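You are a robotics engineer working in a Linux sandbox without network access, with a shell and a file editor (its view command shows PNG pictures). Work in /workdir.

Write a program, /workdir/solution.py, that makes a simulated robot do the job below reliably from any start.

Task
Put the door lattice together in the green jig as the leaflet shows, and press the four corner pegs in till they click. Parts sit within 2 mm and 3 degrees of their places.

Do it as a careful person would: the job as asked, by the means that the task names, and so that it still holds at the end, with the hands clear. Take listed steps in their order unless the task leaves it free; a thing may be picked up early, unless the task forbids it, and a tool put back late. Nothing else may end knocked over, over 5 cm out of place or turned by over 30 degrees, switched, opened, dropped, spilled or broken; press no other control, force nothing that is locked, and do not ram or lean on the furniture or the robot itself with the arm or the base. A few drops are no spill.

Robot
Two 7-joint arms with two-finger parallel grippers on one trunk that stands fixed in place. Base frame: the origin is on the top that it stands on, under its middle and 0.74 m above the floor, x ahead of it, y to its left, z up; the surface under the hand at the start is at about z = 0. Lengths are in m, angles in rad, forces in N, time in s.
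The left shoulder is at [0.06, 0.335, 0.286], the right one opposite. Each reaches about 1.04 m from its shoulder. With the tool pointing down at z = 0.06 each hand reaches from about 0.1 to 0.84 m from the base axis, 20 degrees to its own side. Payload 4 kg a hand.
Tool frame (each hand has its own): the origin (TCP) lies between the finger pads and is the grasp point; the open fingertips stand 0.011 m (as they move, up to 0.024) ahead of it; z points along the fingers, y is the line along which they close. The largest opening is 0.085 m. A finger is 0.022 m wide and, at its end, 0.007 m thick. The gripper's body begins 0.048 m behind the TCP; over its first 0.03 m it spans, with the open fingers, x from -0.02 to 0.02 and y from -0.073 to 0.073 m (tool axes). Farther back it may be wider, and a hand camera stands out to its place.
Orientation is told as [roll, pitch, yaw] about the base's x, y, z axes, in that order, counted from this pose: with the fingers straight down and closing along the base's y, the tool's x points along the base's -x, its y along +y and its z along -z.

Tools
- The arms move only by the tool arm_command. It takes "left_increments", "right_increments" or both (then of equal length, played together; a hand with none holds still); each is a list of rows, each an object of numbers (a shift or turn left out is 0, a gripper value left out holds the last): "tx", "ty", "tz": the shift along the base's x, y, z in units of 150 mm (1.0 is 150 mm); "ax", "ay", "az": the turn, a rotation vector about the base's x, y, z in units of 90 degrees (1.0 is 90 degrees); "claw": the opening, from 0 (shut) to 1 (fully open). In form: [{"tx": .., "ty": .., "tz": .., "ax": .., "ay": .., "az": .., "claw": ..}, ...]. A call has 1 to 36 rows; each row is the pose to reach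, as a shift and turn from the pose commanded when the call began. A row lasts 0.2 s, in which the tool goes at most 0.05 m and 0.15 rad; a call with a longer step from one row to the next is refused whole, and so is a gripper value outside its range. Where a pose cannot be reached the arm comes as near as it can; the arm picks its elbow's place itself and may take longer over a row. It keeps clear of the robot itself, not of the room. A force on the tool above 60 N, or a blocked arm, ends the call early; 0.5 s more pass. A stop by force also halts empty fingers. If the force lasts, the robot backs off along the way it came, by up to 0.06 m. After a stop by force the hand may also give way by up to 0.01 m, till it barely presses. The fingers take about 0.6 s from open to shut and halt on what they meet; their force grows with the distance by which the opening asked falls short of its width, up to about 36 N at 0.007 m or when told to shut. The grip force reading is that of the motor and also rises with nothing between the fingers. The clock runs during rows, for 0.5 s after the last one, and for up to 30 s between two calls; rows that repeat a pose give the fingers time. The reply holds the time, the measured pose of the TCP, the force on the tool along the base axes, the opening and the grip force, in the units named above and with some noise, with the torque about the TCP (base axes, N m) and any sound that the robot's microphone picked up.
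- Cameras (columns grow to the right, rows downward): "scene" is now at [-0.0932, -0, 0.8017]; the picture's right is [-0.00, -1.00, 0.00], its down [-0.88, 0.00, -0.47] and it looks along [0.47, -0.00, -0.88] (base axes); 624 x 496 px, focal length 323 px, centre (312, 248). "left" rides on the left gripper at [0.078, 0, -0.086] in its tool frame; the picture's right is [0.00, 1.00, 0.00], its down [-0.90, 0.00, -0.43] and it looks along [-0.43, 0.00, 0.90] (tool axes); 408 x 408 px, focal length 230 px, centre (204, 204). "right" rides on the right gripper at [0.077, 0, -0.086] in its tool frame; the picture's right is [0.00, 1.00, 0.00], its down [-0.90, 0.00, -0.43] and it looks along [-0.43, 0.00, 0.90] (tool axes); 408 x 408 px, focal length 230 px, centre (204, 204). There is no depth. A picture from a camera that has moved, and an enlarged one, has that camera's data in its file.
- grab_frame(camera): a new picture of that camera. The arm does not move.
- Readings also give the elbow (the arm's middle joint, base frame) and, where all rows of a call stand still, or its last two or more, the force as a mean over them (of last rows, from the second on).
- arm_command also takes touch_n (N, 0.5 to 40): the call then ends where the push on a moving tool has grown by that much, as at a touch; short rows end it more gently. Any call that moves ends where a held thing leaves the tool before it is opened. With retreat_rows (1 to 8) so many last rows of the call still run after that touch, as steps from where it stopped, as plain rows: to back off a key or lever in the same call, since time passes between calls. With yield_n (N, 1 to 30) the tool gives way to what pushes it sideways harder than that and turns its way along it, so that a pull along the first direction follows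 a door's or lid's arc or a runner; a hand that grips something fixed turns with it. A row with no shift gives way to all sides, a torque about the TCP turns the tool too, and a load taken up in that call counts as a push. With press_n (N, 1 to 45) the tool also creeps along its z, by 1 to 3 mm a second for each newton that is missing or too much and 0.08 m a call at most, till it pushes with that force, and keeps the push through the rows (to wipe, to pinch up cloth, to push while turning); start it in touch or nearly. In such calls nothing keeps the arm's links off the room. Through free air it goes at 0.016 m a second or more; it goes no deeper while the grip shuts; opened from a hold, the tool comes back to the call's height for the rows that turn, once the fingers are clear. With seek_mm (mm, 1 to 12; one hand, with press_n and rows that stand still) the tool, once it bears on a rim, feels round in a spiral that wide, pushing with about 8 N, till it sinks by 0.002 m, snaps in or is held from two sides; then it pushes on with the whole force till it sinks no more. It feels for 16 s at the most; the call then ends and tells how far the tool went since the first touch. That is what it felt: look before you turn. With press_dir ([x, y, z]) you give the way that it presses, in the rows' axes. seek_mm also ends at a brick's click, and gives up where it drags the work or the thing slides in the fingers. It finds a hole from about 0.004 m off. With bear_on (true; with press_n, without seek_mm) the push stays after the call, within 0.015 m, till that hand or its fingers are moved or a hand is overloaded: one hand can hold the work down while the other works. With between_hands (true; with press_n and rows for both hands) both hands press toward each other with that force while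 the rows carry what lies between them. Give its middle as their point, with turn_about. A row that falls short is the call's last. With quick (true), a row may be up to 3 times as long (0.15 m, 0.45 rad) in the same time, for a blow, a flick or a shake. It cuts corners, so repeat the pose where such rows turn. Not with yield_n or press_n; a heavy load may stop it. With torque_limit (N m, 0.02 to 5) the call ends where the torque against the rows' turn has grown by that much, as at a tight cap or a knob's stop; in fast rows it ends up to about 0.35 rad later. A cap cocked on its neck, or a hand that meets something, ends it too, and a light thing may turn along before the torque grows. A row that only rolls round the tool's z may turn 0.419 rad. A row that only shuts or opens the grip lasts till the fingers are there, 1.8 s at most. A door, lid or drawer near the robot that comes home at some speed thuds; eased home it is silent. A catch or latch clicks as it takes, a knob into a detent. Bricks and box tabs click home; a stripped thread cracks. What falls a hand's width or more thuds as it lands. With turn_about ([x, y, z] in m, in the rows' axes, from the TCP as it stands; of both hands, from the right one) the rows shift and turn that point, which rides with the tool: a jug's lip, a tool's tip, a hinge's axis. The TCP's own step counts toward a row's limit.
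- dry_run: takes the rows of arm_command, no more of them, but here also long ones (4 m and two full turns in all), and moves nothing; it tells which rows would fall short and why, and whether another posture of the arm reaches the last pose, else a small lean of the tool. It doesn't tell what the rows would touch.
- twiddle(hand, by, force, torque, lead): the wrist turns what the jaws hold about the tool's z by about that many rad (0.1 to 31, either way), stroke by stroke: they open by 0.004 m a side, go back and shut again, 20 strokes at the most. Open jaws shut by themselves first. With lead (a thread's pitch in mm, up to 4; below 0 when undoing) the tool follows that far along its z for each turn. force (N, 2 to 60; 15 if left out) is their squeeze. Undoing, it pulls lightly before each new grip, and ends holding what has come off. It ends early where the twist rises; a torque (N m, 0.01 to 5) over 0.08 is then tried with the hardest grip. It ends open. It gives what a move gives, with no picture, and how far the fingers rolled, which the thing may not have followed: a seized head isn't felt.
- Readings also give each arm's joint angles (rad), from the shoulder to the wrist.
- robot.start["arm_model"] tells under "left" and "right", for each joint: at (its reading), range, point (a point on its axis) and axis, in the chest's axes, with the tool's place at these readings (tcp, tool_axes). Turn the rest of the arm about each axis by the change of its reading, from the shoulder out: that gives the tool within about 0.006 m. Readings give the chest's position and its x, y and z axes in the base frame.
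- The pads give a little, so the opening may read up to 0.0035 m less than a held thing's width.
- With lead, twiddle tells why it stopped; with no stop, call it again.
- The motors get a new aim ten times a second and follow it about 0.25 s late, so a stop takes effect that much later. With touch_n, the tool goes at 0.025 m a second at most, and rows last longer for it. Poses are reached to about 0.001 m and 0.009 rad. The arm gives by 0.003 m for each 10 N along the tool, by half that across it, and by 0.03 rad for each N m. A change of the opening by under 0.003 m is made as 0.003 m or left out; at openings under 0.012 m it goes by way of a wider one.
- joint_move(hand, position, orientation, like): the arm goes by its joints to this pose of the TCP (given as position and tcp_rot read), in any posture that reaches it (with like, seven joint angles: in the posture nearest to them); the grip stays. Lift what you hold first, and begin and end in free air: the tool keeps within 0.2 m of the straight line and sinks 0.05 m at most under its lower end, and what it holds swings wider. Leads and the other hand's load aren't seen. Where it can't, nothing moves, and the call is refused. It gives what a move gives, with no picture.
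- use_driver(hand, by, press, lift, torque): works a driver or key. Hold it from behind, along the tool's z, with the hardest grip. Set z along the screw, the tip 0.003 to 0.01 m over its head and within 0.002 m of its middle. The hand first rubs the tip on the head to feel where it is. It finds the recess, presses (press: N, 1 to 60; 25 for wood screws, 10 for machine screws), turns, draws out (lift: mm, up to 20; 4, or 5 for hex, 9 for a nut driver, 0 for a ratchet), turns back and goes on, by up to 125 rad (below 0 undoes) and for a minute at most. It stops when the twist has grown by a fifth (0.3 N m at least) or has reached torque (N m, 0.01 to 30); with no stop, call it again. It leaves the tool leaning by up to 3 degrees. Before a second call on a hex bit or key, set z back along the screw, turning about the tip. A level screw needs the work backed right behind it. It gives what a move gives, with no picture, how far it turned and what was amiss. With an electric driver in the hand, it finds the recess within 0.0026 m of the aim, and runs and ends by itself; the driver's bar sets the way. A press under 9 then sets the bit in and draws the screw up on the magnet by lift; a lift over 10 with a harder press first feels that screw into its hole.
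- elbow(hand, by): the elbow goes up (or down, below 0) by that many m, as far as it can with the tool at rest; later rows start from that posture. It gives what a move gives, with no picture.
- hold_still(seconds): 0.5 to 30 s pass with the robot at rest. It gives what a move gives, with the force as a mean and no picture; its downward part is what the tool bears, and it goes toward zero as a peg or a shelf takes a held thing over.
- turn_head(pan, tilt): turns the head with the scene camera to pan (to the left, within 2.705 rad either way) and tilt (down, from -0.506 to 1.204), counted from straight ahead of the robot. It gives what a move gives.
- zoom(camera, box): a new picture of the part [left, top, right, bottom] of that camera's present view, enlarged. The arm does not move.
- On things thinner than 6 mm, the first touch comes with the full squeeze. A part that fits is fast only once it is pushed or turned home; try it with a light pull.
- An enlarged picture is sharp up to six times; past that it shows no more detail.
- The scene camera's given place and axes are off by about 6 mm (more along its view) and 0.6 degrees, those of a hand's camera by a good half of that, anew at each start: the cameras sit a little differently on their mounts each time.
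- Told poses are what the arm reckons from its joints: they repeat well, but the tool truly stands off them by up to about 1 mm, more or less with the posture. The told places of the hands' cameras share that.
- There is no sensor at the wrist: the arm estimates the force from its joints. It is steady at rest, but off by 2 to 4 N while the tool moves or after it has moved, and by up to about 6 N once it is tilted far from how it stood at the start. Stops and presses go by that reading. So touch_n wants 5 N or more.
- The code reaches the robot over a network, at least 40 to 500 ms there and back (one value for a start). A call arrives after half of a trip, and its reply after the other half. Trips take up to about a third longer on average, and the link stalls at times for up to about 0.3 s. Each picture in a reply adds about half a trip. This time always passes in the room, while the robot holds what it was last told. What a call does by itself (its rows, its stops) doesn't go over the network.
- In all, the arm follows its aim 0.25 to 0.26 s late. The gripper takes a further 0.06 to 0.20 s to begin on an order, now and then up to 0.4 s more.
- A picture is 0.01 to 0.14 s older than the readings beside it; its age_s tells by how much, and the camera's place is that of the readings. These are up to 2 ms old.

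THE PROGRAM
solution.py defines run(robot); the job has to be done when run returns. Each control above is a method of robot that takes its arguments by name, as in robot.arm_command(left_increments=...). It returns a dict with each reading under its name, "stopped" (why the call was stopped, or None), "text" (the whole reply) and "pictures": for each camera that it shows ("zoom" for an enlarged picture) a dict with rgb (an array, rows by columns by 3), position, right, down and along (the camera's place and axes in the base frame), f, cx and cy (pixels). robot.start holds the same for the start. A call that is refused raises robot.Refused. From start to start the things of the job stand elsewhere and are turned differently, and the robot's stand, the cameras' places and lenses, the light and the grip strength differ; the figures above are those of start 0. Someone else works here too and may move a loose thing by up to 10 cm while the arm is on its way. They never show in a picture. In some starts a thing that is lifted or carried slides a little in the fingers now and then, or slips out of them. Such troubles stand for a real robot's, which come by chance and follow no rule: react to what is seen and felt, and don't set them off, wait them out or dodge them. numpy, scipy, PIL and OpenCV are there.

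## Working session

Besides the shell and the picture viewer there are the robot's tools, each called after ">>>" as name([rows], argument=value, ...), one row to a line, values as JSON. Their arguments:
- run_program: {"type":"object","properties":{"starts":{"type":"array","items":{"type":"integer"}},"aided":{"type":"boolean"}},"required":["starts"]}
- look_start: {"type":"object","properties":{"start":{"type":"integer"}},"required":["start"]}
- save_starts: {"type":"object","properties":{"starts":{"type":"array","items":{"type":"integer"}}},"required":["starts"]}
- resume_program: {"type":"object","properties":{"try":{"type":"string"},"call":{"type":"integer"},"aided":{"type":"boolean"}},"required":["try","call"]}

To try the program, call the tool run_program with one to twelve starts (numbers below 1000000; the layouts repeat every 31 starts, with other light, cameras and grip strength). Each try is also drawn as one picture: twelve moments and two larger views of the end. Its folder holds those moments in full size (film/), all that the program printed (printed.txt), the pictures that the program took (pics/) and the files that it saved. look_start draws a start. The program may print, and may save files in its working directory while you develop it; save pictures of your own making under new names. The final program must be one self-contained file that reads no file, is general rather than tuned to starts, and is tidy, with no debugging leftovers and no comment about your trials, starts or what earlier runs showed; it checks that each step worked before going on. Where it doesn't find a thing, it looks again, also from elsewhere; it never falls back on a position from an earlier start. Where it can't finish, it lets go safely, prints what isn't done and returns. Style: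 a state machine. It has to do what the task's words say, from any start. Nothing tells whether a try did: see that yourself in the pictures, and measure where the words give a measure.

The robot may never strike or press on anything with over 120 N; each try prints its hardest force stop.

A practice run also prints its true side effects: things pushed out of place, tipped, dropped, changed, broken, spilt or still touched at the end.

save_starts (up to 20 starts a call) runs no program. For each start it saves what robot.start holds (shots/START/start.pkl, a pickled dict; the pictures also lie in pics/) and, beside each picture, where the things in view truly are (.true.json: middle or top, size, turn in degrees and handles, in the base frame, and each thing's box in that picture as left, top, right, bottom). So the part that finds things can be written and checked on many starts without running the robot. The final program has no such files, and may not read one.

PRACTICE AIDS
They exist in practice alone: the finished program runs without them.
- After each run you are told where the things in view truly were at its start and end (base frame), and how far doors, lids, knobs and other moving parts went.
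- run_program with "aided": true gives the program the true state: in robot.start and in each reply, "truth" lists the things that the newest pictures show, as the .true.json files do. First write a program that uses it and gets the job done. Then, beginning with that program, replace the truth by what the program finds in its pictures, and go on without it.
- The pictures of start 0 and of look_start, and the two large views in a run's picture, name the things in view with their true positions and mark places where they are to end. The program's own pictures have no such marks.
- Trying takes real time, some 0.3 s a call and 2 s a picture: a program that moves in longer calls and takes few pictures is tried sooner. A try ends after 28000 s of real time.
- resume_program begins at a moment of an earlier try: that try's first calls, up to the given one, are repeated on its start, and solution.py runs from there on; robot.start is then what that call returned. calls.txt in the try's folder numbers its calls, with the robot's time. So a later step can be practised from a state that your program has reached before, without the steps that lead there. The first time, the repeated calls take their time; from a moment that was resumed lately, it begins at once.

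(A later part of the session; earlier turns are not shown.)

```bash
cd /workdir && wc -l src/*.py && cat src/a_geom.py src/b_shapes.py src/c_vision.py
```

```text
  142 src/a_geom.py
  134 src/b_shapes.py
  243 src/c_vision.py
  258 src/d_detect.py
  240 src/e_arm.py
  105 src/f_bench.py
  200 src/g_plan.py
  435 src/h_job.py
   43 src/z_dev.py
 1800 total
import itertools
import math
from dataclasses import dataclass, field
from functools import cached_property, lru_cache

import cv2
import numpy as np
from scipy import ndimage
from scipy.spatial.transform import Rotation

MM = 0.001
DEG = math.pi / 180
UP = np.array([0.0, 0.0, 1.0])


# ---------------------------------------------------------------- poses

def pose(xyz=(0, 0, 0), turn=(0, 0, 0)):
    """4 x 4 pose from a shift and a rotation vector."""
    T = np.eye(4)
    T[:3, :3] = cv2.Rodrigues(np.array(turn, float))[0]
    T[:3, 3] = xyz
    return T


def flat(x, y, z=0.0, yaw=0.0):
    return pose((x, y, z), (0, 0, yaw))


def inverse(T):
    out = np.eye(4)
    out[:3, :3] = T[:3, :3].T
    out[:3, 3] = -T[:3, :3].T @ T[:3, 3]
    return out


def carry(T, points):
    return np.asarray(points, float) @ T[:3, :3].T + T[:3, 3]


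def shifted(T, by):
    out = T.copy()
    out[:3, 3] += by
    return out


def turn_of(T):
    return Rotation.from_matrix(T[:3, :3]).as_rotvec()


def heading(T):
    return math.atan2(T[1, 0], T[0, 0])


def wrap(angle, period=2 * math.pi):
    return (angle + period / 2) % period - period / 2


def unit(v):
    return v / np.maximum(np.linalg.norm(v, axis=-1, keepdims=True), 1e-12)


# ---------------------------------------------------------------- solids

class Solid:
    """A convex solid, lofted through rings of corners that rise along z."""

    def __init__(self, rings):
        rings = np.array(rings, float)
        after = np.roll(rings, -1, axis=1)
        sides = unit(np.cross(after[:-1] - rings[:-1], rings[1:] - rings[:-1]))
        cap = np.tile(UP, (1, rings.shape[1], 1))
        self.corners = rings.reshape(-1, 3)
        self.normals = np.vstack([sides.reshape(-1, 3), -UP, UP])
        self.offsets = (self.corners @ self.normals.T).max(axis=0)
        round_it = np.stack([rings, after, np.vstack([-cap, sides]), np.vstack([sides, cap])], axis=2)
        up_it = np.stack([rings[:-1], rings[1:], sides, np.roll(sides, 1, axis=1)], axis=2)
        # An edge is its two ends and the normals of its two faces.
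        self.edges = np.vstack([round_it.reshape(-1, 4, 3), up_it.reshape(-1, 4, 3)])


def box(x, y, z, top=0.0, bottom=0.0):
    """A box over these spans; top and bottom are the chamfers of those faces."""
    (x0, x1), (y0, y1), (z0, z1) = sorted(x), sorted(y), sorted(z)
    levels = sorted({(z0, bottom), (z0 + bottom, 0), (z1 - top, 0), (z1, top)})
    return Solid([[(x0 + c, y0 + c, h), (x1 - c, y0 + c, h), (x1 - c, y1 - c, h), (x0 + c, y1 - c, h)]
                  for h, c in levels])


def circle(x, y, z, radius, count=16):
    a = np.arange(count) * 2 * math.pi / count
    return np.stack([x + radius * np.cos(a), y + radius * np.sin(a), np.full(count, z)], axis=1)


def turned(profile):
    """A round solid from (height, radius) pairs."""
    return Solid([circle(0, 0, z, r) for z, r in profile])


class Body:
    """A union of convex solids given in mm, with round holes (x, y, z, radius) in faces that look up."""

    def __init__(self, solids, holes=(), colour=None):
        self.colour = colour
        most = max(len(s.offsets) for s in solids)
        self.normals = np.array([np.resize(s.normals, (most, 3)) for s in solids])
        self.offsets = np.array([np.resize(s.offsets, most) for s in solids]) * MM
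        self.edges = np.vstack([s.edges for s in solids]) * np.array([MM, MM, 1, 1])[:, None]
        self.corners = np.vstack([s.corners for s in solids]) * MM
        self.low, self.high = self.corners.min(axis=0), self.corners.max(axis=0)
        rims = [circle(*hole, count=12) * MM for hole in holes]
        self.rims = np.array([(a, b, (a + b) / 2 - rim.mean(axis=0))
                              for rim in rims for a, b in zip(rim, np.roll(rim, -1, axis=0))]).reshape(-1, 3, 3)

    def strike(self, eye, points):
        """Where the rays from eye to the points first meet the body (1 is at the point, inf is never)."""
        rays = points - eye
        rays = np.where(rays == 0, 1e-12, rays)
        a, b = (self.low - eye) / rays, (self.high - eye) / rays
        near = np.minimum(a, b).max(axis=1) <= np.maximum(a, b).min(axis=1)
        out = np.full(len(points), np.inf)
        if near.any():
            slope = (rays[near] @ self.normals.reshape(-1, 3).T).reshape(-1, *self.offsets.shape)
            slope[slope == 0] = 1e-12
            t = (self.offsets - self.normals @ eye) / slope
            enter = np.where(slope < 0, t, -np.inf).max(axis=2)
            leave = np.where(slope > 0, t, np.inf).min(axis=2)
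            out[near] = np.where((enter <= leave) & (leave > 0), enter, np.inf).min(axis=1)
        return out

    def distance(self, points):
        """A lower bound of the points' distance from the body, below 0 inside it."""
        side = (points @ self.normals.reshape(-1, 3).T).reshape(-1, *self.offsets.shape) - self.offsets
        return side.max(axis=2).min(axis=1)

    def contour(self, eye):
        """The edges at which a solid turns away from the eye: ends, outward directions, and which are rims."""
        a, b, n1, n2 = self.edges.transpose(1, 0, 2)
        keep = (((eye - a) * n1).sum(axis=1) > 0) != (((eye - a) * n2).sum(axis=1) > 0)
        rims = self.rims[unit(eye - self.rims[:, 0])[:, 2] > 0.5]
        return (np.vstack([a[keep], rims[:, 0]]), np.vstack([b[keep], rims[:, 1]]),
                np.vstack([(n1 + n2)[keep], -rims[:, 2]]), np.arange(keep.sum() + len(rims)) >= keep.sum())


# ---------------------------------------------------------------- the things of the job

WIDE, THIN, HEIGHT = 19.8, 11.8, 18.0
PLATE_TOP = 12.0
WIDE_NOTCH, THIN_NOTCH = 20.7, 12.7
PEG_RADIUS, PEG_HEAD, PEG_SHAFT = 7.0, 11.0, 16.0


def notched_bar(length, width, above, below, holes, colour):
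    """A bar along x about its middle; above and below list its half-lap notches as (place, width)."""
    solids = []
    for notches, z, chamfer in ((above, (0, HEIGHT / 2), dict(top=1)), (below, (-HEIGHT / 2, 0), dict(bottom=1))):
        ends = [-length / 2, *(at + side * size / 2 for at, size in sorted(notches) for side in (-1, 1)), length / 2]
        solids += [box(x, (-width / 2, width / 2), z, **chamfer) for x in zip(ends[::2], ends[1::2])]
    return Body(solids, holes, colour)


def cradles():
    solids, z = [], (PLATE_TOP, PLATE_TOP + 8)
    for end in (-1, 1):
        for y, half in ((-88, 10.4), (0, 6.4), (88, 10.4)):
            solids.append(box((end * 140.6, end * 152.3), (y - half - 8, y + half + 8), z, top=2.2))
            solids += [box((end * 130.6, end * 140.6), (y + s * half, y + s * (half + 8)), z, top=2.2) for s in (-1, 1)]
    return Body(solids, colour="pale")


LONG_NOTCHES = [(s * x, size) for s in (-1, 1) for x, size in ((24, THIN_NOTCH), (72, THIN_NOTCH), (118, WIDE_NOTCH))]
SHORT_ABOVE = [(-44, THIN_NOTCH), (44, THIN_NOTCH)]
SHORT_BELOW = [(-88, WIDE_NOTCH), (0, THIN_NOTCH), (88, WIDE_NOTCH)]

# A peg's origin is under its head, and its z runs from the tip to the head.
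SHAPES = {
    "rail": notched_bar(280, WIDE, LONG_NOTCHES, [], [(x, 0, 0, 3.3) for x in (-118, 118)], "red"),
    "dark": notched_bar(280, THIN, LONG_NOTCHES, [], [], "dark"),
    "stile": notched_bar(220, WIDE, SHORT_ABOVE, SHORT_BELOW, [(x, 0, HEIGHT / 2, 3.3) for x in (-88, 88)], "red"),
    "pale": notched_bar(220, THIN, SHORT_ABOVE, SHORT_BELOW, [], "pale"),
    "peg": Body([turned([(0, 7.1), (PEG_HEAD - 1.5, 7.1), (PEG_HEAD, 5.6)]),
                 turned([(-PEG_SHAFT, 1.7), (3 - PEG_SHAFT, 3.05), (0, 3.05)])], colour="pale"),
    "block": Body([box((-76, 76), (-22, 22), (-11, 11))], [(x, 0, 11, 3.8) for x in (-57, -19, 19, 57)], "brown"),
    "plate": Body([box((-158, 158), (-122, 122), (0, PLATE_TOP), top=0.6)], colour="green"),
    "cradles": cradles(),
    "leaflet": Body([Solid([[(x + lean, y, z) for x, y in ((-4, -215), (200 - lean, -215), (200 - lean, 215), (-4, 215))]
                            for z, lean in ((0, 0), (255, 165))])]),
    "post": Body([turned([(0, 50), (330, 50)])]),
    "trunk": Body([box((-50, 50), (-50, 50), (0, 20)), box((-35, 35), (-26, 26), (20, 320))]),
}
BARS = ("rail", "dark", "stile", "pale")
NAMES = dict(rail="long frame rail", dark="long lattice bar", stile="short frame stile", pale="short lattice bar", peg="corner peg")


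@dataclass(eq=False)
class Thing:
    """Something with a shape and a pose."""
    kind: str
    pose: np.ndarray
    quality: float = 1.0

    @property
    def body(self):
        return SHAPES[self.kind]

    @property
    def middle(self):
        return self.pose[:3, 3]

    @property
    def corners(self):
        return carry(self.pose, self.body.corners)

    def spine(self, beyond=0.0, count=15):
        """Points along the thing's long axis, from end to end and a little beyond."""
        axis = np.eye(3)[np.argmax(self.body.high - self.body.low)]
        return carry(self.pose, np.outer(np.linspace(self.body.low @ axis - beyond, self.body.high @ axis + beyond, count), axis))

    def seen_from(self, frame):
        """The thing whose pose is given in a frame, in the axes in which that frame is given."""
        return Thing(self.kind, frame @ self.pose, self.quality)


def lattice_places():
    """The leaflet's steps: each part's kind and pose in the jig, whose x runs along the rails."""
    level = (PLATE_TOP + HEIGHT / 2) * MM

    def along(y, roll=0.0):
        return pose((0, y * MM, level), (roll, 0, 0))

    def across(x):
        return flat(x * MM, 0, level, math.pi / 2)

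    return [[Thing("rail", along(y)) for y in (-88, 88)],
            [Thing("dark", along(0))],
            [Thing("stile", across(x)) for x in (118, -118)],
            [Thing("pale", across(x)) for x in (72, 24, -24, -72)],
            [Thing("dark", along(y, math.pi)) for y in (-44, 44)],
            [Thing("peg", flat(x * MM, y * MM, (PLATE_TOP + HEIGHT) * MM)) for x in (118, -118) for y in (-88, 88)]]


def tip_reach(gap):
    """How far the fingertips stand ahead of the TCP at an opening."""
    return math.sqrt(0.05715 ** 2 - (gap / 2 - 0.005) ** 2) - 0.0325


def gripper_boxes(gap):
    """Spans in mm, in the tool frame, that enclose the fingers, their links and the palm."""
    half, tip = gap / 2 / MM, tip_reach(gap) / MM
    spans = [((-22, 22), (-45, 45), (-80, -48)), ((-38, 38), (-45, 45), (-150, -80))]
    for s in (-1, 1):
        spans += [((-11, 11), (s * half, s * (half + 7.5)), (tip - 38, tip)),
                  ((-8, 8), (s * half, s * (half + 13)), (tip - 38, tip - 11)),
                  ((-15, 15), (s * half, s * (half + 28)), (tip - 50, tip - 30)),
                  ((-20, 20), (s * max(half - 20, 0), s * max(half + 31, 62)), (-80, tip - 48))]
    return spans


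@lru_cache(maxsize=None)
def gripper_body(gap_mm):
    """The gripper as it hides things from its camera, with a margin."""
    return Body([box(*[(min(span) - 1.5, max(span) + 1.5) for span in spans]) for spans in gripper_boxes(gap_mm * MM)])


@lru_cache(maxsize=None)
def gripper_points(gap_mm):
    """Points on the gripper, its camera and the wrist, closest together at the fingertips."""
    points = []
    for spans in gripper_boxes(gap_mm * MM) + [((55, 100), (-48, 48), (-115, -70)), ((-48, 48), (-48, 48), (-350, -150))]:
        step = 4 if max(spans[2]) > -10 else 20
        axes = [np.linspace(*span, int(abs(span[1] - span[0]) / step) + 2) for span in spans]
        grid = np.stack(np.meshgrid(*axes, indexing="ij"), axis=-1)
        outer = np.ones(grid.shape[:3], bool)
        outer[1:-1, 1:-1, 1:-1] = False
        points.append(grid[outer])
    return np.vstack(points) * MM


# ---------------------------------------------------------------- pictures

def ramp(value, zero, one):
    return np.clip((value - zero) / (one - zero), 0, 1)


def tones(rgb, table_colour):
    """Redness, yellowness and brightness of colours, as logarithms counted from the table's colour."""
    r, g, b = np.moveaxis(np.log(np.maximum(rgb, 0) + 4) - np.log(table_colour + 4), -1, 0)
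    yellow = (r + g) / 2 - b
    return r - g - 0.38 * yellow, yellow, (r + g + b) / 3


def likeness(colour, red, yellow):
    """From 0 to 1: how well a hue suits a material."""
    if colour == "green":
        return ramp(red, -0.07, -0.14)
    if colour == "pale":
        return ramp(yellow, 0.02, 0.08) * ramp(red, 0.09, 0.04) * ramp(red, -0.12, -0.06)
    if colour == "brown":
        return ramp(yellow, 0.06, 0.14) * ramp(red, 0.13, 0.09)
    return ramp(red, 0.05, 0.11) * ramp(yellow, -0.17, -0.1)


@dataclass
class Camera:
    """What has been learnt about one camera."""
    correction: np.ndarray = field(default_factory=lambda: np.eye(4))
    table_colour: np.ndarray = field(default_factory=lambda: np.array([80.0, 74.0, 62.0]))


class View:
    """One picture. blockers are the robot's own (body, pose) pairs that may hide things in it."""

    def __init__(self, picture, camera, blockers=()):
        self.camera, self.blockers = camera, list(blockers)
        self.f, self.centre = picture["f"], np.array([picture["cx"], picture["cy"]])
        self.rgb = cv2.GaussianBlur(picture["rgb"].astype(np.float32), (0, 0), 0.7)
        self.size = np.array(self.rgb.shape[1::-1])
        self.told = pose(picture["position"])
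        u, _, v = np.linalg.svd(np.stack([picture["right"], picture["down"], picture["along"]], axis=1))
        self.told[:3, :3] = u @ v

    @property
    def eye(self):
        return self.told @ self.camera.correction

    def pixels(self, in_camera):
        return self.centre + self.f * in_camera[..., :2] / np.maximum(in_camera[..., 2:], 1e-3)

    def project(self, points):
        return self.pixels(carry(inverse(self.eye), points))

    def shows(self, uv, margin=3):
        return ((uv > margin) & (uv < self.size - margin)).all(axis=-1)

    def on_level(self, uv, z):
        """Where the rays through these pixels meet a height."""
        eye = self.eye
        rays = np.concatenate([(uv - self.centre) / self.f, np.ones_like(uv[..., :1])], axis=-1) @ eye[:3, :3].T
        return eye[:3, 3] + rays * (z - eye[2, 3]) / np.minimum(rays[..., 2:], -1e-3)

    def sample(self, image, uv):
        uv = (uv - 0.5).astype(np.float32)
        return cv2.remap(image, uv[..., 0], uv[..., 1], cv2.INTER_LINEAR, borderMode=cv2.BORDER_REPLICATE)

    def hidden(self, points, things=()):
        """Which points lie behind the robot or behind one of the things."""
        out, eye = np.zeros(len(points), bool), self.eye[:3, 3]
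        limit = 1 - 1.5 * MM / np.linalg.norm(points - eye, axis=1)
        for body, at in self.blockers + [(thing.body, thing.pose) for thing in things]:
            into = inverse(at)
            out |= body.strike(carry(into, eye), carry(into, points)) < limit
        return out

    def grid(self, step):
        return np.stack(np.meshgrid(*(np.arange(step / 2, n, step) for n in self.size)), axis=-1)

    @cached_property
    def tones(self):
        """Redness, yellowness, and brightness against the table round about."""
        red, yellow, light = tones(cv2.GaussianBlur(self.rgb, (0, 0), 0.8), self.camera.table_colour)
        table = ((np.abs(red) < 0.04) & (np.abs(yellow) < 0.05)).astype(np.float32)
        small = tuple(int(n) for n in self.size // 8)
        weight, total = (cv2.GaussianBlur(cv2.resize(a.astype(np.float32), small, interpolation=cv2.INTER_AREA), (0, 0), 6)
                         for a in (table, table * light))
        around = cv2.resize(total / (weight + 0.01), tuple(int(n) for n in self.size))
        return np.dstack([red, yellow, light - around]).astype(np.float32)

    def evidence(self, colour):
        """A picture of how much each pixel looks like a material."""
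        red, yellow, light = np.moveaxis(self.tones, -1, 0)
        out = likeness(colour, red, yellow)
        if colour == "pale":
            out = out * ramp(yellow / 0.12 + light / 0.35, 0.6, 1.2)
        return out.astype(np.float32)


# ---------------------------------------------------------------- fitting shapes to outlines

CONTRAST = np.array([[1 / 3, 1 / 3, 1 / 3], [2, -2, 0], [1, 1, -2]], np.float32)


class Outline:
    """Points on a body's visible outline in a view, and how like its edge the picture is across each of them."""

    def __init__(self, view, body, in_camera, others, reach):
        self.view = view
        eye = inverse(in_camera)[:3, 3]
        a, b, outward, rim = body.contour(eye)
        length, distance = np.linalg.norm(b - a, axis=1), np.linalg.norm((a + b) / 2 - eye, axis=1)
        pitch = np.where(length > 0.1, 9.0, 4.0) * distance / view.f
        counts = np.minimum(np.round(length / pitch + 0.15), 80).astype(int)
        edge = np.repeat(np.arange(len(a)), counts)
        share = (np.arange(len(edge)) - np.repeat(np.cumsum(counts) - counts, counts) + 0.5) / counts[edge]
        points = a[edge] + share[:, None] * (b - a)[edge]
        normals = unit(np.cross(a - eye, b - eye))
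        normals = (normals * np.sign((normals * outward).sum(axis=1))[:, None])[edge]
        keep = view.shows(view.pixels(carry(in_camera, points)), 4)
        points, normals, rim = points[keep], normals[keep], rim[edge][keep]

        pixel = np.linalg.norm(points - eye, axis=1)[:, None] / view.f
        close, clear = body.strike(eye, points + 2e-5 * normals), body.strike(eye, points + 2 * pixel * normals)
        keep = np.where(rim, close > 0.995, np.isinf(close) & np.isinf(clear))
        keep &= ~view.hidden(carry(view.eye @ in_camera, points), others)
        self.points, self.rim = points[keep], rim[keep]
        self.uv = view.pixels(carry(in_camera, self.points))
        self.normals = unit((normals[keep] @ in_camera[:3, :3].T)[:, :2])
        self.pixel = pixel[keep, 0]
        if len(self.points):
            self.scan(body.colour, max(2.0, reach / np.median(self.pixel)))

    def scan(self, colour, reach):
        steps = int(2 * min(reach, 60))
        offsets = np.arange(-steps - 5, steps + 6) / 2
        along = self.normals[:, ::-1] * [1, -1]
        line = self.uv[:, None] + offsets[None, :, None] * self.normals[:, None]
        rgb = sum(self.view.sample(self.view.rgb, line + k * along[:, None]) for k in (-1.5, 0, 1.5)) / 3
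        slope = np.linalg.norm((rgb[:, 7:-3] - rgb[:, 3:-7]) @ CONTRAST.T, axis=2)
        red, yellow, light = tones(rgb, self.view.camera.table_colour)
        like = likeness(colour, red, yellow)
        inside, outside = like[:, :-10], like[:, 10:]
        gate = np.where(self.rim[:, None], ramp(light[:, :-10] - light[:, 10:], 0.05, 0.25), 1 - 0.7 * outside)
        self.offsets, self.slope = offsets[5:-5], slope
        self.response = inside * gate * slope / (slope + 0.12 * rgb[:, 5:-5].mean(axis=2) + 2)

    def misfit(self, in_camera):
        """How many pixels each point has moved outward, with the body at another pose."""
        return ((self.view.pixels(carry(in_camera, self.points)) - self.uv) * self.normals).sum(axis=1)

    def edges(self, expected, spread):
        """For each point the offset of the best edge near the expected offset, and its strength."""
        low, mid, high = self.slope[:, :-2], self.slope[:, 1:-1], self.slope[:, 2:]
        peaks = np.where((mid >= low) & (mid > high), self.response[:, 1:-1], 0)
        nearness = np.exp(-0.5 * ((self.offsets[1:-1] - expected[:, None]) / spread[:, None]) ** 2)
        at = np.arange(len(peaks)), (peaks * nearness).argmax(axis=1)
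        fine = 0.25 * (low[at] - high[at]) / np.minimum(low[at] - 2 * mid[at] + high[at], -1e-6)
        return self.offsets[1:-1][at[1]] + np.clip(fine, -0.5, 0.5), peaks[at]


@dataclass
class Sight:
    """A body in a view; place gives its pose in the camera's frame from the unknowns of a fit."""
    view: View
    body: Body
    place: object
    others: list = field(default_factory=list)


@dataclass
class Fit:
    """A fit's unknowns, their uncertainty, the share of outline points that lie on edges, and their number."""
    values: np.ndarray
    doubt: np.ndarray
    support: float
    count: int


def fit(sights, spread, reaches, search=None):
    """Find the unknowns (0 give or take spread) that lay the bodies' outlines on the pictures' edges.

    Each round looks as far for edges as its reach. With search, the unknowns are first tried over that range.
    """
    spread = np.array(spread, float)
    values, nudges = np.zeros(len(spread)), np.diag(spread * 0.01)
    for turn, reach in enumerate(reaches):
        outlines, slopes = [], []
        for sight in sights:
            outline = Outline(sight.view, sight.body, sight.place(values), sight.others, reach)
            if len(outline.points):
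                outlines.append(outline)
                slopes.append(np.stack([outline.misfit(sight.place(values + n)) for n in nudges], axis=1) / 0.01)
        if sum(len(o.points) for o in outlines) < 8:
            return Fit(values, spread, 0.0, 0)
        step, window = np.zeros(len(spread)), reach
        if turn == 0 and search is not None:
            step, window = best_trial(outlines, slopes, np.array(search) / spread, reach / 6), reach / 6
        found = [o.edges(J @ step, np.maximum(window / o.pixel, 1.0)) for o, J in zip(outlines, slopes)]
        offsets, strength = (np.concatenate(a) for a in zip(*found))
        J, pixel = np.vstack(slopes), np.concatenate([o.pixel for o in outlines])
        trust = ramp(strength, 0.1, 0.5)
        for scale in np.geomspace(1, 0.2, 8):
            error = J @ step - offsets
            weight = trust / (1 + (error / np.maximum(scale * window / pixel, 0.6)) ** 2) ** 2
            normal = J.T @ (J * weight[:, None]) + np.eye(len(spread))
            step = np.linalg.solve(normal, J.T @ (weight * offsets) - values / spread)
        values = values + step * spread
    on_edge = (np.abs(J @ step - offsets) < np.maximum(0.7 * MM / pixel, 1.2)) & (strength > 0.12)
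    return Fit(values, np.sqrt(np.diag(np.linalg.inv(normal))) * spread, on_edge.mean(), len(on_edge))


def best_trial(outlines, slopes, limits, blur):
    """The best of many evenly scattered values of the unknowns."""
    roots = np.sqrt([2, 3, 5, 7, 11, 13, 17, 19, 23, 29])[:len(limits)]
    trials = (2 * ((np.arange(2500)[:, None] * roots + 0.5) % 1) - 1) * limits
    score = 0
    for outline, J in zip(outlines, slopes):
        width = 2 * int(blur / np.median(outline.pixel)) + 1
        response = ndimage.gaussian_filter1d(ndimage.maximum_filter1d(outline.response, width, axis=1), width / 2, axis=1)
        response = np.pad(response, ((0, 0), (1, 1)))
        rows = np.arange(0, len(J), 1 + len(J) // 300)
        columns = np.clip(np.round(2 * (trials @ J[rows].T - outline.offsets[0])) + 1, 0, response.shape[1] - 1)
        score = score + response[rows, columns.astype(int)].mean(axis=1) * len(J)
    return trials[np.argmax(score)]


def moved(T, values):
    """A pose shifted by the first three values and turned by the last three, in the base's axes."""
    out = pose(turn=values[3:]) @ T
    out[:3, 3] = T[:3, 3] + values[:3]
    return out


def refine(thing, views, others, spread, reaches, search=None):
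    """The thing at the pose that suits the views best, and the fit; spread and search are as for moved."""
    def placer(view):
        into = inverse(view.eye)
        return lambda values: into @ moved(thing.pose, values)

    result = fit([Sight(view, thing.body, placer(view), others) for view in views], spread, reaches, search)
    return Thing(thing.kind, moved(thing.pose, result.values), result.support), result
```

```bash
cd /workdir && cat src/d_detect.py
```

```text
# ---------------------------------------------------------------- finding things

AREA_LOW, AREA_HIGH, CELL = np.array([-0.06, -0.70]), np.array([0.66, 0.70]), 1.5 * MM
FIXED = 1e-6


def jig_things(at):
    return [Thing("plate", at), Thing("cradles", at)]


def learn_table_colour(views):
    """Take a camera's colour balance from the commonest colour on the table."""
    colours = []
    for view in views:
        uv = view.grid(6)
        spots = view.on_level(uv, 0).reshape(-1, 3)
        keep = (spots[:, 0] > 0.1) & (spots[:, 0] < 0.55) & (np.abs(spots[:, 1]) < 0.6) & ~view.hidden(spots)
        colours.append(view.sample(cv2.blur(view.rgb, (3, 3)), uv).reshape(-1, 3)[keep])
    colours, guess = np.vstack(colours), Camera().table_colour
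    for width in (0.12, 0.08, 0.05, 0.05):
        red, yellow, _ = tones(colours, guess)
        near = (np.abs(red) < 0.7 * width) & (np.abs(yellow) < width)
        if near.sum() > 50:
            guess = np.median(colours[near], axis=0)
    views[0].camera.table_colour = guess


class Mosaic:
    """The table from above, put together from views: for each cell the view that sees it best."""

    def __init__(self, views, level, known):
        self.views = views
        edge = np.vstack([v.on_level(v.size * np.array([[0, 0], [0, 1], [1, 0], [1, 1.0]]), level) for v in views])
        low, high = np.maximum(edge.min(axis=0)[:2], AREA_LOW), np.minimum(edge.max(axis=0)[:2], AREA_HIGH)
        x, y = np.meshgrid(*(np.arange(a, max(b, a + 2 * CELL), CELL) for a, b in zip(low, high)), indexing="ij")
        self.low, self.points = low, np.dstack([x, y, np.full_like(x, level)])
        self.source, sharpest = np.full(x.shape, -1), np.zeros(x.shape)
        for index, view in enumerate(views):
            seen = view.shows(view.project(self.points), 1)
            coarse = self.points[::2, ::2]
            free = seen[::2, ::2].copy()
            free[free] = ~view.hidden(coarse[free], known)
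            seen &= np.repeat(np.repeat(free, 2, axis=0), 2, axis=1)[:x.shape[0], :x.shape[1]]
            sharpness = seen * view.f / np.linalg.norm(self.points - view.eye[:3, 3], axis=2) ** 2
            self.source[sharpness > sharpest] = index
            sharpest = np.maximum(sharpness, sharpest)

    def paint(self, image_of):
        out = np.zeros(self.source.shape, np.float32)
        for index, view in enumerate(self.views):
            mine = self.source == index
            out[mine] = view.sample(image_of(view), view.project(self.points))[mine]
        return out

    def votes(self, colour):
        """1 where a material is seen, -1 where another is, 0 where nothing can be seen."""
        return (2 * self.paint(lambda view: view.evidence(colour)) - 1) * (self.source >= 0)

    def read(self, image, spots):
        return ndimage.map_coordinates(image, np.moveaxis((spots[..., :2] - self.low) / CELL, -1, 0), order=1)

    def covered(self, thing, margin=2):
        """The cells in which a thing is seen."""
        out, into = np.zeros(self.source.shape, bool), inverse(thing.pose)
        near = np.linalg.norm(self.points - thing.middle, axis=2) < np.linalg.norm(thing.body.high) + 0.04
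        for index, view in enumerate(self.views):
            mine = near & (self.source == index)
            out[mine] = np.isfinite(thing.body.strike(carry(into, view.eye[:3, 3]), carry(into, self.points[mine])))
        return ndimage.binary_dilation(out, iterations=margin)

    def views_of(self, spots):
        cells = np.clip(np.round((spots[:, :2] - self.low) / CELL).astype(int), 0, np.array(self.source.shape) - 1)
        return [self.views[i] for i in np.unique(self.source[cells[:, 0], cells[:, 1]]) if i >= 0]


def blobs(mask, least_area):
    labels, count = ndimage.label(mask)
    sizes = np.bincount(labels.ravel(), minlength=count + 1)
    return [labels == k for k in np.argsort(-sizes) if k and sizes[k] * CELL ** 2 >= least_area]


def oblong(points):
    """Middle, yaw of the long side, and the two side lengths of the least rectangle round the points."""
    middle, sides, angle = cv2.minAreaRect((points[:, :2] / MM).astype(np.float32))
    return np.array(middle) * MM, angle * DEG + (math.pi / 2) * (sides[1] > sides[0]), max(sides) * MM, min(sides) * MM


def find_jig(views):
    """The jig's pose, with its x toward the robot's left, or None."""
    mosaic = Mosaic(views, PLATE_TOP * MM, [])
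    for blob in blobs(ndimage.binary_opening(mosaic.votes("green") > 0, iterations=3), 0.02):
        middle, yaw, length, width = oblong(mosaic.points[blob])
        if abs(length - 0.316) < 0.03 and abs(width - 0.244) < 0.03:
            return flat(*middle, 0, math.pi / 2 + wrap(yaw - math.pi / 2, math.pi))
    return None


def find_leaflet(views, jig):
    """The leaflet, placed by its lower edge, or None."""
    mosaic = Mosaic(views, 0.0, jig_things(jig))
    white = (mosaic.paint(lambda v: v.tones[..., 2]) > 0.3) & (mosaic.paint(lambda v: v.tones[..., 1]) < -0.03)
    for blob in blobs(ndimage.binary_closing(white, iterations=2) & (mosaic.points[..., 0] > jig[0, 3]), 0.008):
        columns = np.flatnonzero(blob.any(axis=0))
        front = mosaic.points[blob.argmax(axis=0)[columns], columns]
        inner = front[len(front) // 4:-len(front) // 4]
        slope, offset = np.polyfit(inner[:, 1], inner[:, 0], 1)
        edge = front[np.abs(front[:, 0] - slope * front[:, 1] - offset) < 0.008]
        if len(edge) and np.ptp(edge[:, 1]) > 0.3:
            y = (edge[:, 1].min() + edge[:, 1].max()) / 2
            return Thing("leaflet", flat(slope * y + offset, y, 0, -math.atan(slope)))
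    return None


def resting(kind, x, y, yaw, turn=(0, 0, 0), floor=0.0):
    """A thing that is turned like this and lies on a level floor."""
    T = flat(x, y, 0, yaw) @ pose(turn=turn)
    return Thing(kind, shifted(T, UP * (floor - carry(T, SHAPES[kind].corners)[:, 2].min())))


def settle_flat(thing, views, others, shift, turn):
    """Fit a thing that lies flat, looking as far as the given shift and turn."""
    spread = [shift, shift, FIXED, FIXED, FIXED, turn]
    return refine(thing, views, others, spread, (1.5 * shift, 2 * MM, MM), np.multiply(spread, [1, 1, 0, 0, 0, 1]))


def unexplained(candidates, views, others):
    """For each candidate, the share of the colours' variance round them that its faces do not account for."""
    left, total = np.zeros(len(candidates)), 1e-9
    for view in views:
        mask = np.zeros(view.size[::-1], np.uint8)
        for thing in candidates:
            corners = np.clip(view.project(carry(thing.pose, thing.body.corners)), -5000, 5000)
            cv2.fillConvexPoly(mask, cv2.convexHull(corners.astype(np.int32)), 1)
        rows, columns = np.nonzero(cv2.dilate(mask, np.ones((5, 5), np.uint8)))
        pick = slice(None, None, 1 + len(rows) // 6000)
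        rows, columns = rows[pick], columns[pick]
        spots = view.on_level(np.stack([columns, rows], axis=1) + 0.5, candidates[0].middle[2])
        free = ~view.hidden(spots, others)
        if free.sum() < 20:
            continue
        spots, eye = spots[free], view.eye[:3, 3]
        colours = view.tones[rows[free], columns[free]] * [3, 2, 1]
        total += colours.var(axis=0).sum() * len(colours)
        for index, thing in enumerate(candidates):
            into = inverse(thing.pose)
            hit = thing.body.strike(carry(into, eye), carry(into, spots))
            z = eye[2] + np.minimum(hit, 9) * (spots[:, 2] - eye[2])
            face = np.isfinite(hit) * (1 + (z > carry(thing.pose, thing.body.corners)[:, 2].max() - 0.8 * MM))
            left[index] += sum(colours[face == k].var(axis=0).sum() * (face == k).sum() for k in np.unique(face))
    return left / total


def best_line(points):
    """A point on the narrow strip that holds most of the points, and the strip's yaw."""
    best = (-1, None, None)
    for yaw in np.arange(0, 180, 1.5) * DEG:
        across = points[:, :2] @ [-math.sin(yaw), math.cos(yaw)]
        counts = ndimage.gaussian_filter1d(np.bincount(((across - across.min()) / MM).astype(int)).astype(float), 5,
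                                           mode="constant")
        if counts.max() > best[0]:
            best = (counts.max(), np.abs(across - across.min() - (counts.argmax() + 0.5) * MM) < 0.009, yaw)
    return points[best[1]].mean(axis=0), best[2]


def find_bars(mosaic, colour, others):
    """The bars of one family of colours that lie flat on the table."""
    votes, found = mosaic.votes(colour), []
    kinds = ["pale"] if colour == "pale" else ["rail", "stile", "dark"]
    untried = ndimage.binary_opening(ndimage.binary_closing(votes > 0, iterations=2), iterations=2)
    for _ in range(16):
        patches = blobs(untried, 600 * MM ** 2)
        if not patches:
            break
        centre, yaw = best_line(mosaic.points[patches[0]])
        along, across = flat(0, 0, 0, yaw)[:3, :2].T
        steps = np.arange(-0.36, 0.36, 2 * MM)
        line = centre + steps[:, None] * along
        profile = np.mean([mosaic.read(votes, line + k * MM * across) for k in (-3, 0, 3)], axis=0)
        guesses = []
        for kind in kinds:
            half = SHAPES[kind].high[0]
            score = np.convolve(profile, np.ones(int(half / MM)), "same") * 2 * MM - 9 * (np.abs(steps) > half)
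            middle = line[int(np.median(np.flatnonzero(score > score.max() - 3 * MM)))]
            guesses += [(score.max(), resting(kind, *middle[:2], yaw, (roll * DEG, 0, 0))) for roll in (0, 180, 90, -90)]
        top = max(score for score, _ in guesses)
        strip = patches[0] & (np.abs((mosaic.points - centre) @ across) < 0.012)
        views = mosaic.views_of(mosaic.points[strip])
        fits = [settle_flat(thing, views, others + found, 7 * MM, 2.5 * DEG)[0]
                for score, thing in guesses if score > max(0.05, top - 0.04)]
        fits = [thing for thing in fits if thing.quality > 0.55]
        if fits:
            marks = unexplained(fits, views, others + found) - 0.3 * np.array([thing.quality for thing in fits])
            found.append(fits[int(np.argmin(marks))])
            strip = mosaic.covered(found[-1])
            votes[strip] = 0
        untried &= ~strip
    return found


def find_block(mosaic, others):
    brown = (mosaic.votes("brown") > 0) & (mosaic.paint(lambda v: v.tones[..., 2]) < 0.2)
    for blob in blobs(ndimage.binary_opening(brown, iterations=8), 0.003):
        middle, yaw, _, _ = oblong(mosaic.points[blob])
        block, _ = settle_flat(resting("block", *middle, yaw), mosaic.views_of(mosaic.points[blob]), others, 0.01, 4 * DEG)
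        if block.quality > 0.5:
            return [block]
    return []


def find_pegs(mosaic, others, floor=0.0):
    """The pegs that lie on their sides or stand on their heads."""
    mask, found = mosaic.votes("pale") > 0, []
    for thing in others:
        if thing.body.colour in ("pale", "brown"):
            mask &= ~mosaic.covered(thing, 1)
    for blob in blobs(ndimage.binary_opening(ndimage.binary_closing(mask)), 70 * MM ** 2)[:14]:
        depth = ndimage.distance_transform_edt(blob)
        if depth.max() * CELL < 3.5 * MM or blob.sum() * CELL ** 2 > 900 * MM ** 2:
            continue
        head, views = mosaic.points[depth > 0.8 * depth.max()].mean(axis=0), mosaic.views_of(mosaic.points[blob])
        guesses = [resting("peg", *(head[:2] - 5 * MM * flat(0, 0, 0, yaw)[:2, 0]), yaw, (0, math.pi / 2, 0), floor)
                   for yaw in np.arange(8) * 45 * DEG] + [resting("peg", *head[:2], 0, (math.pi, 0, 0), floor)]
        fits = [settle_flat(thing, views, others + found, 4 * MM, 25 * DEG)[0] for thing in guesses]
        marks = unexplained(fits, views, others + found) - 0.5 * np.array([thing.quality for thing in fits])
        if fits[int(np.argmin(marks))].quality > 0.6:
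            found.append(fits[int(np.argmin(marks))])
    return found


def find_loose(views, known):
    """Everything loose that the views show on the table."""
    mosaic = Mosaic(views, HEIGHT / 2 * MM, known)
    found = find_block(mosaic, known)
    for colour in ("red", "pale"):
        found += find_bars(Mosaic(views, HEIGHT / 2 * MM, known + found), colour, known + found)
    return found + find_pegs(mosaic, known + found)


def calibrate(views, jig, others=(), hold_jig=False):
    """Correct the mounting of the views' camera from the jig. Returns the jig's pose and the fit."""
    camera = views[0].camera
    before = camera.correction
    spread = [5 * MM] * 3 + [0.01] * 3 + ([FIXED] * 4 if hold_jig else [0.02, 0.02, 0.5 * MM, 0.05])

    def jig_at(values):
        return moved(jig, [*values[6:9], 0, 0, values[9]])

    def placer(view):
        return lambda values: inverse(view.told @ before @ pose(values[:3], values[3:6])) @ jig_at(values)

    plate, posts = jig_things(jig)
    sights = [Sight(view, plate.body, placer(view), [posts, *others]) for view in views]
    sights += [Sight(view, posts.body, placer(view), list(others)) for view in views]
    result = fit(sights, spread, np.array([20, 12, 6, 3, 1.5, 1]) * MM)
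    camera.correction = before @ pose(result.values[:3], result.values[3:6])
    return jig_at(result.values), result
```

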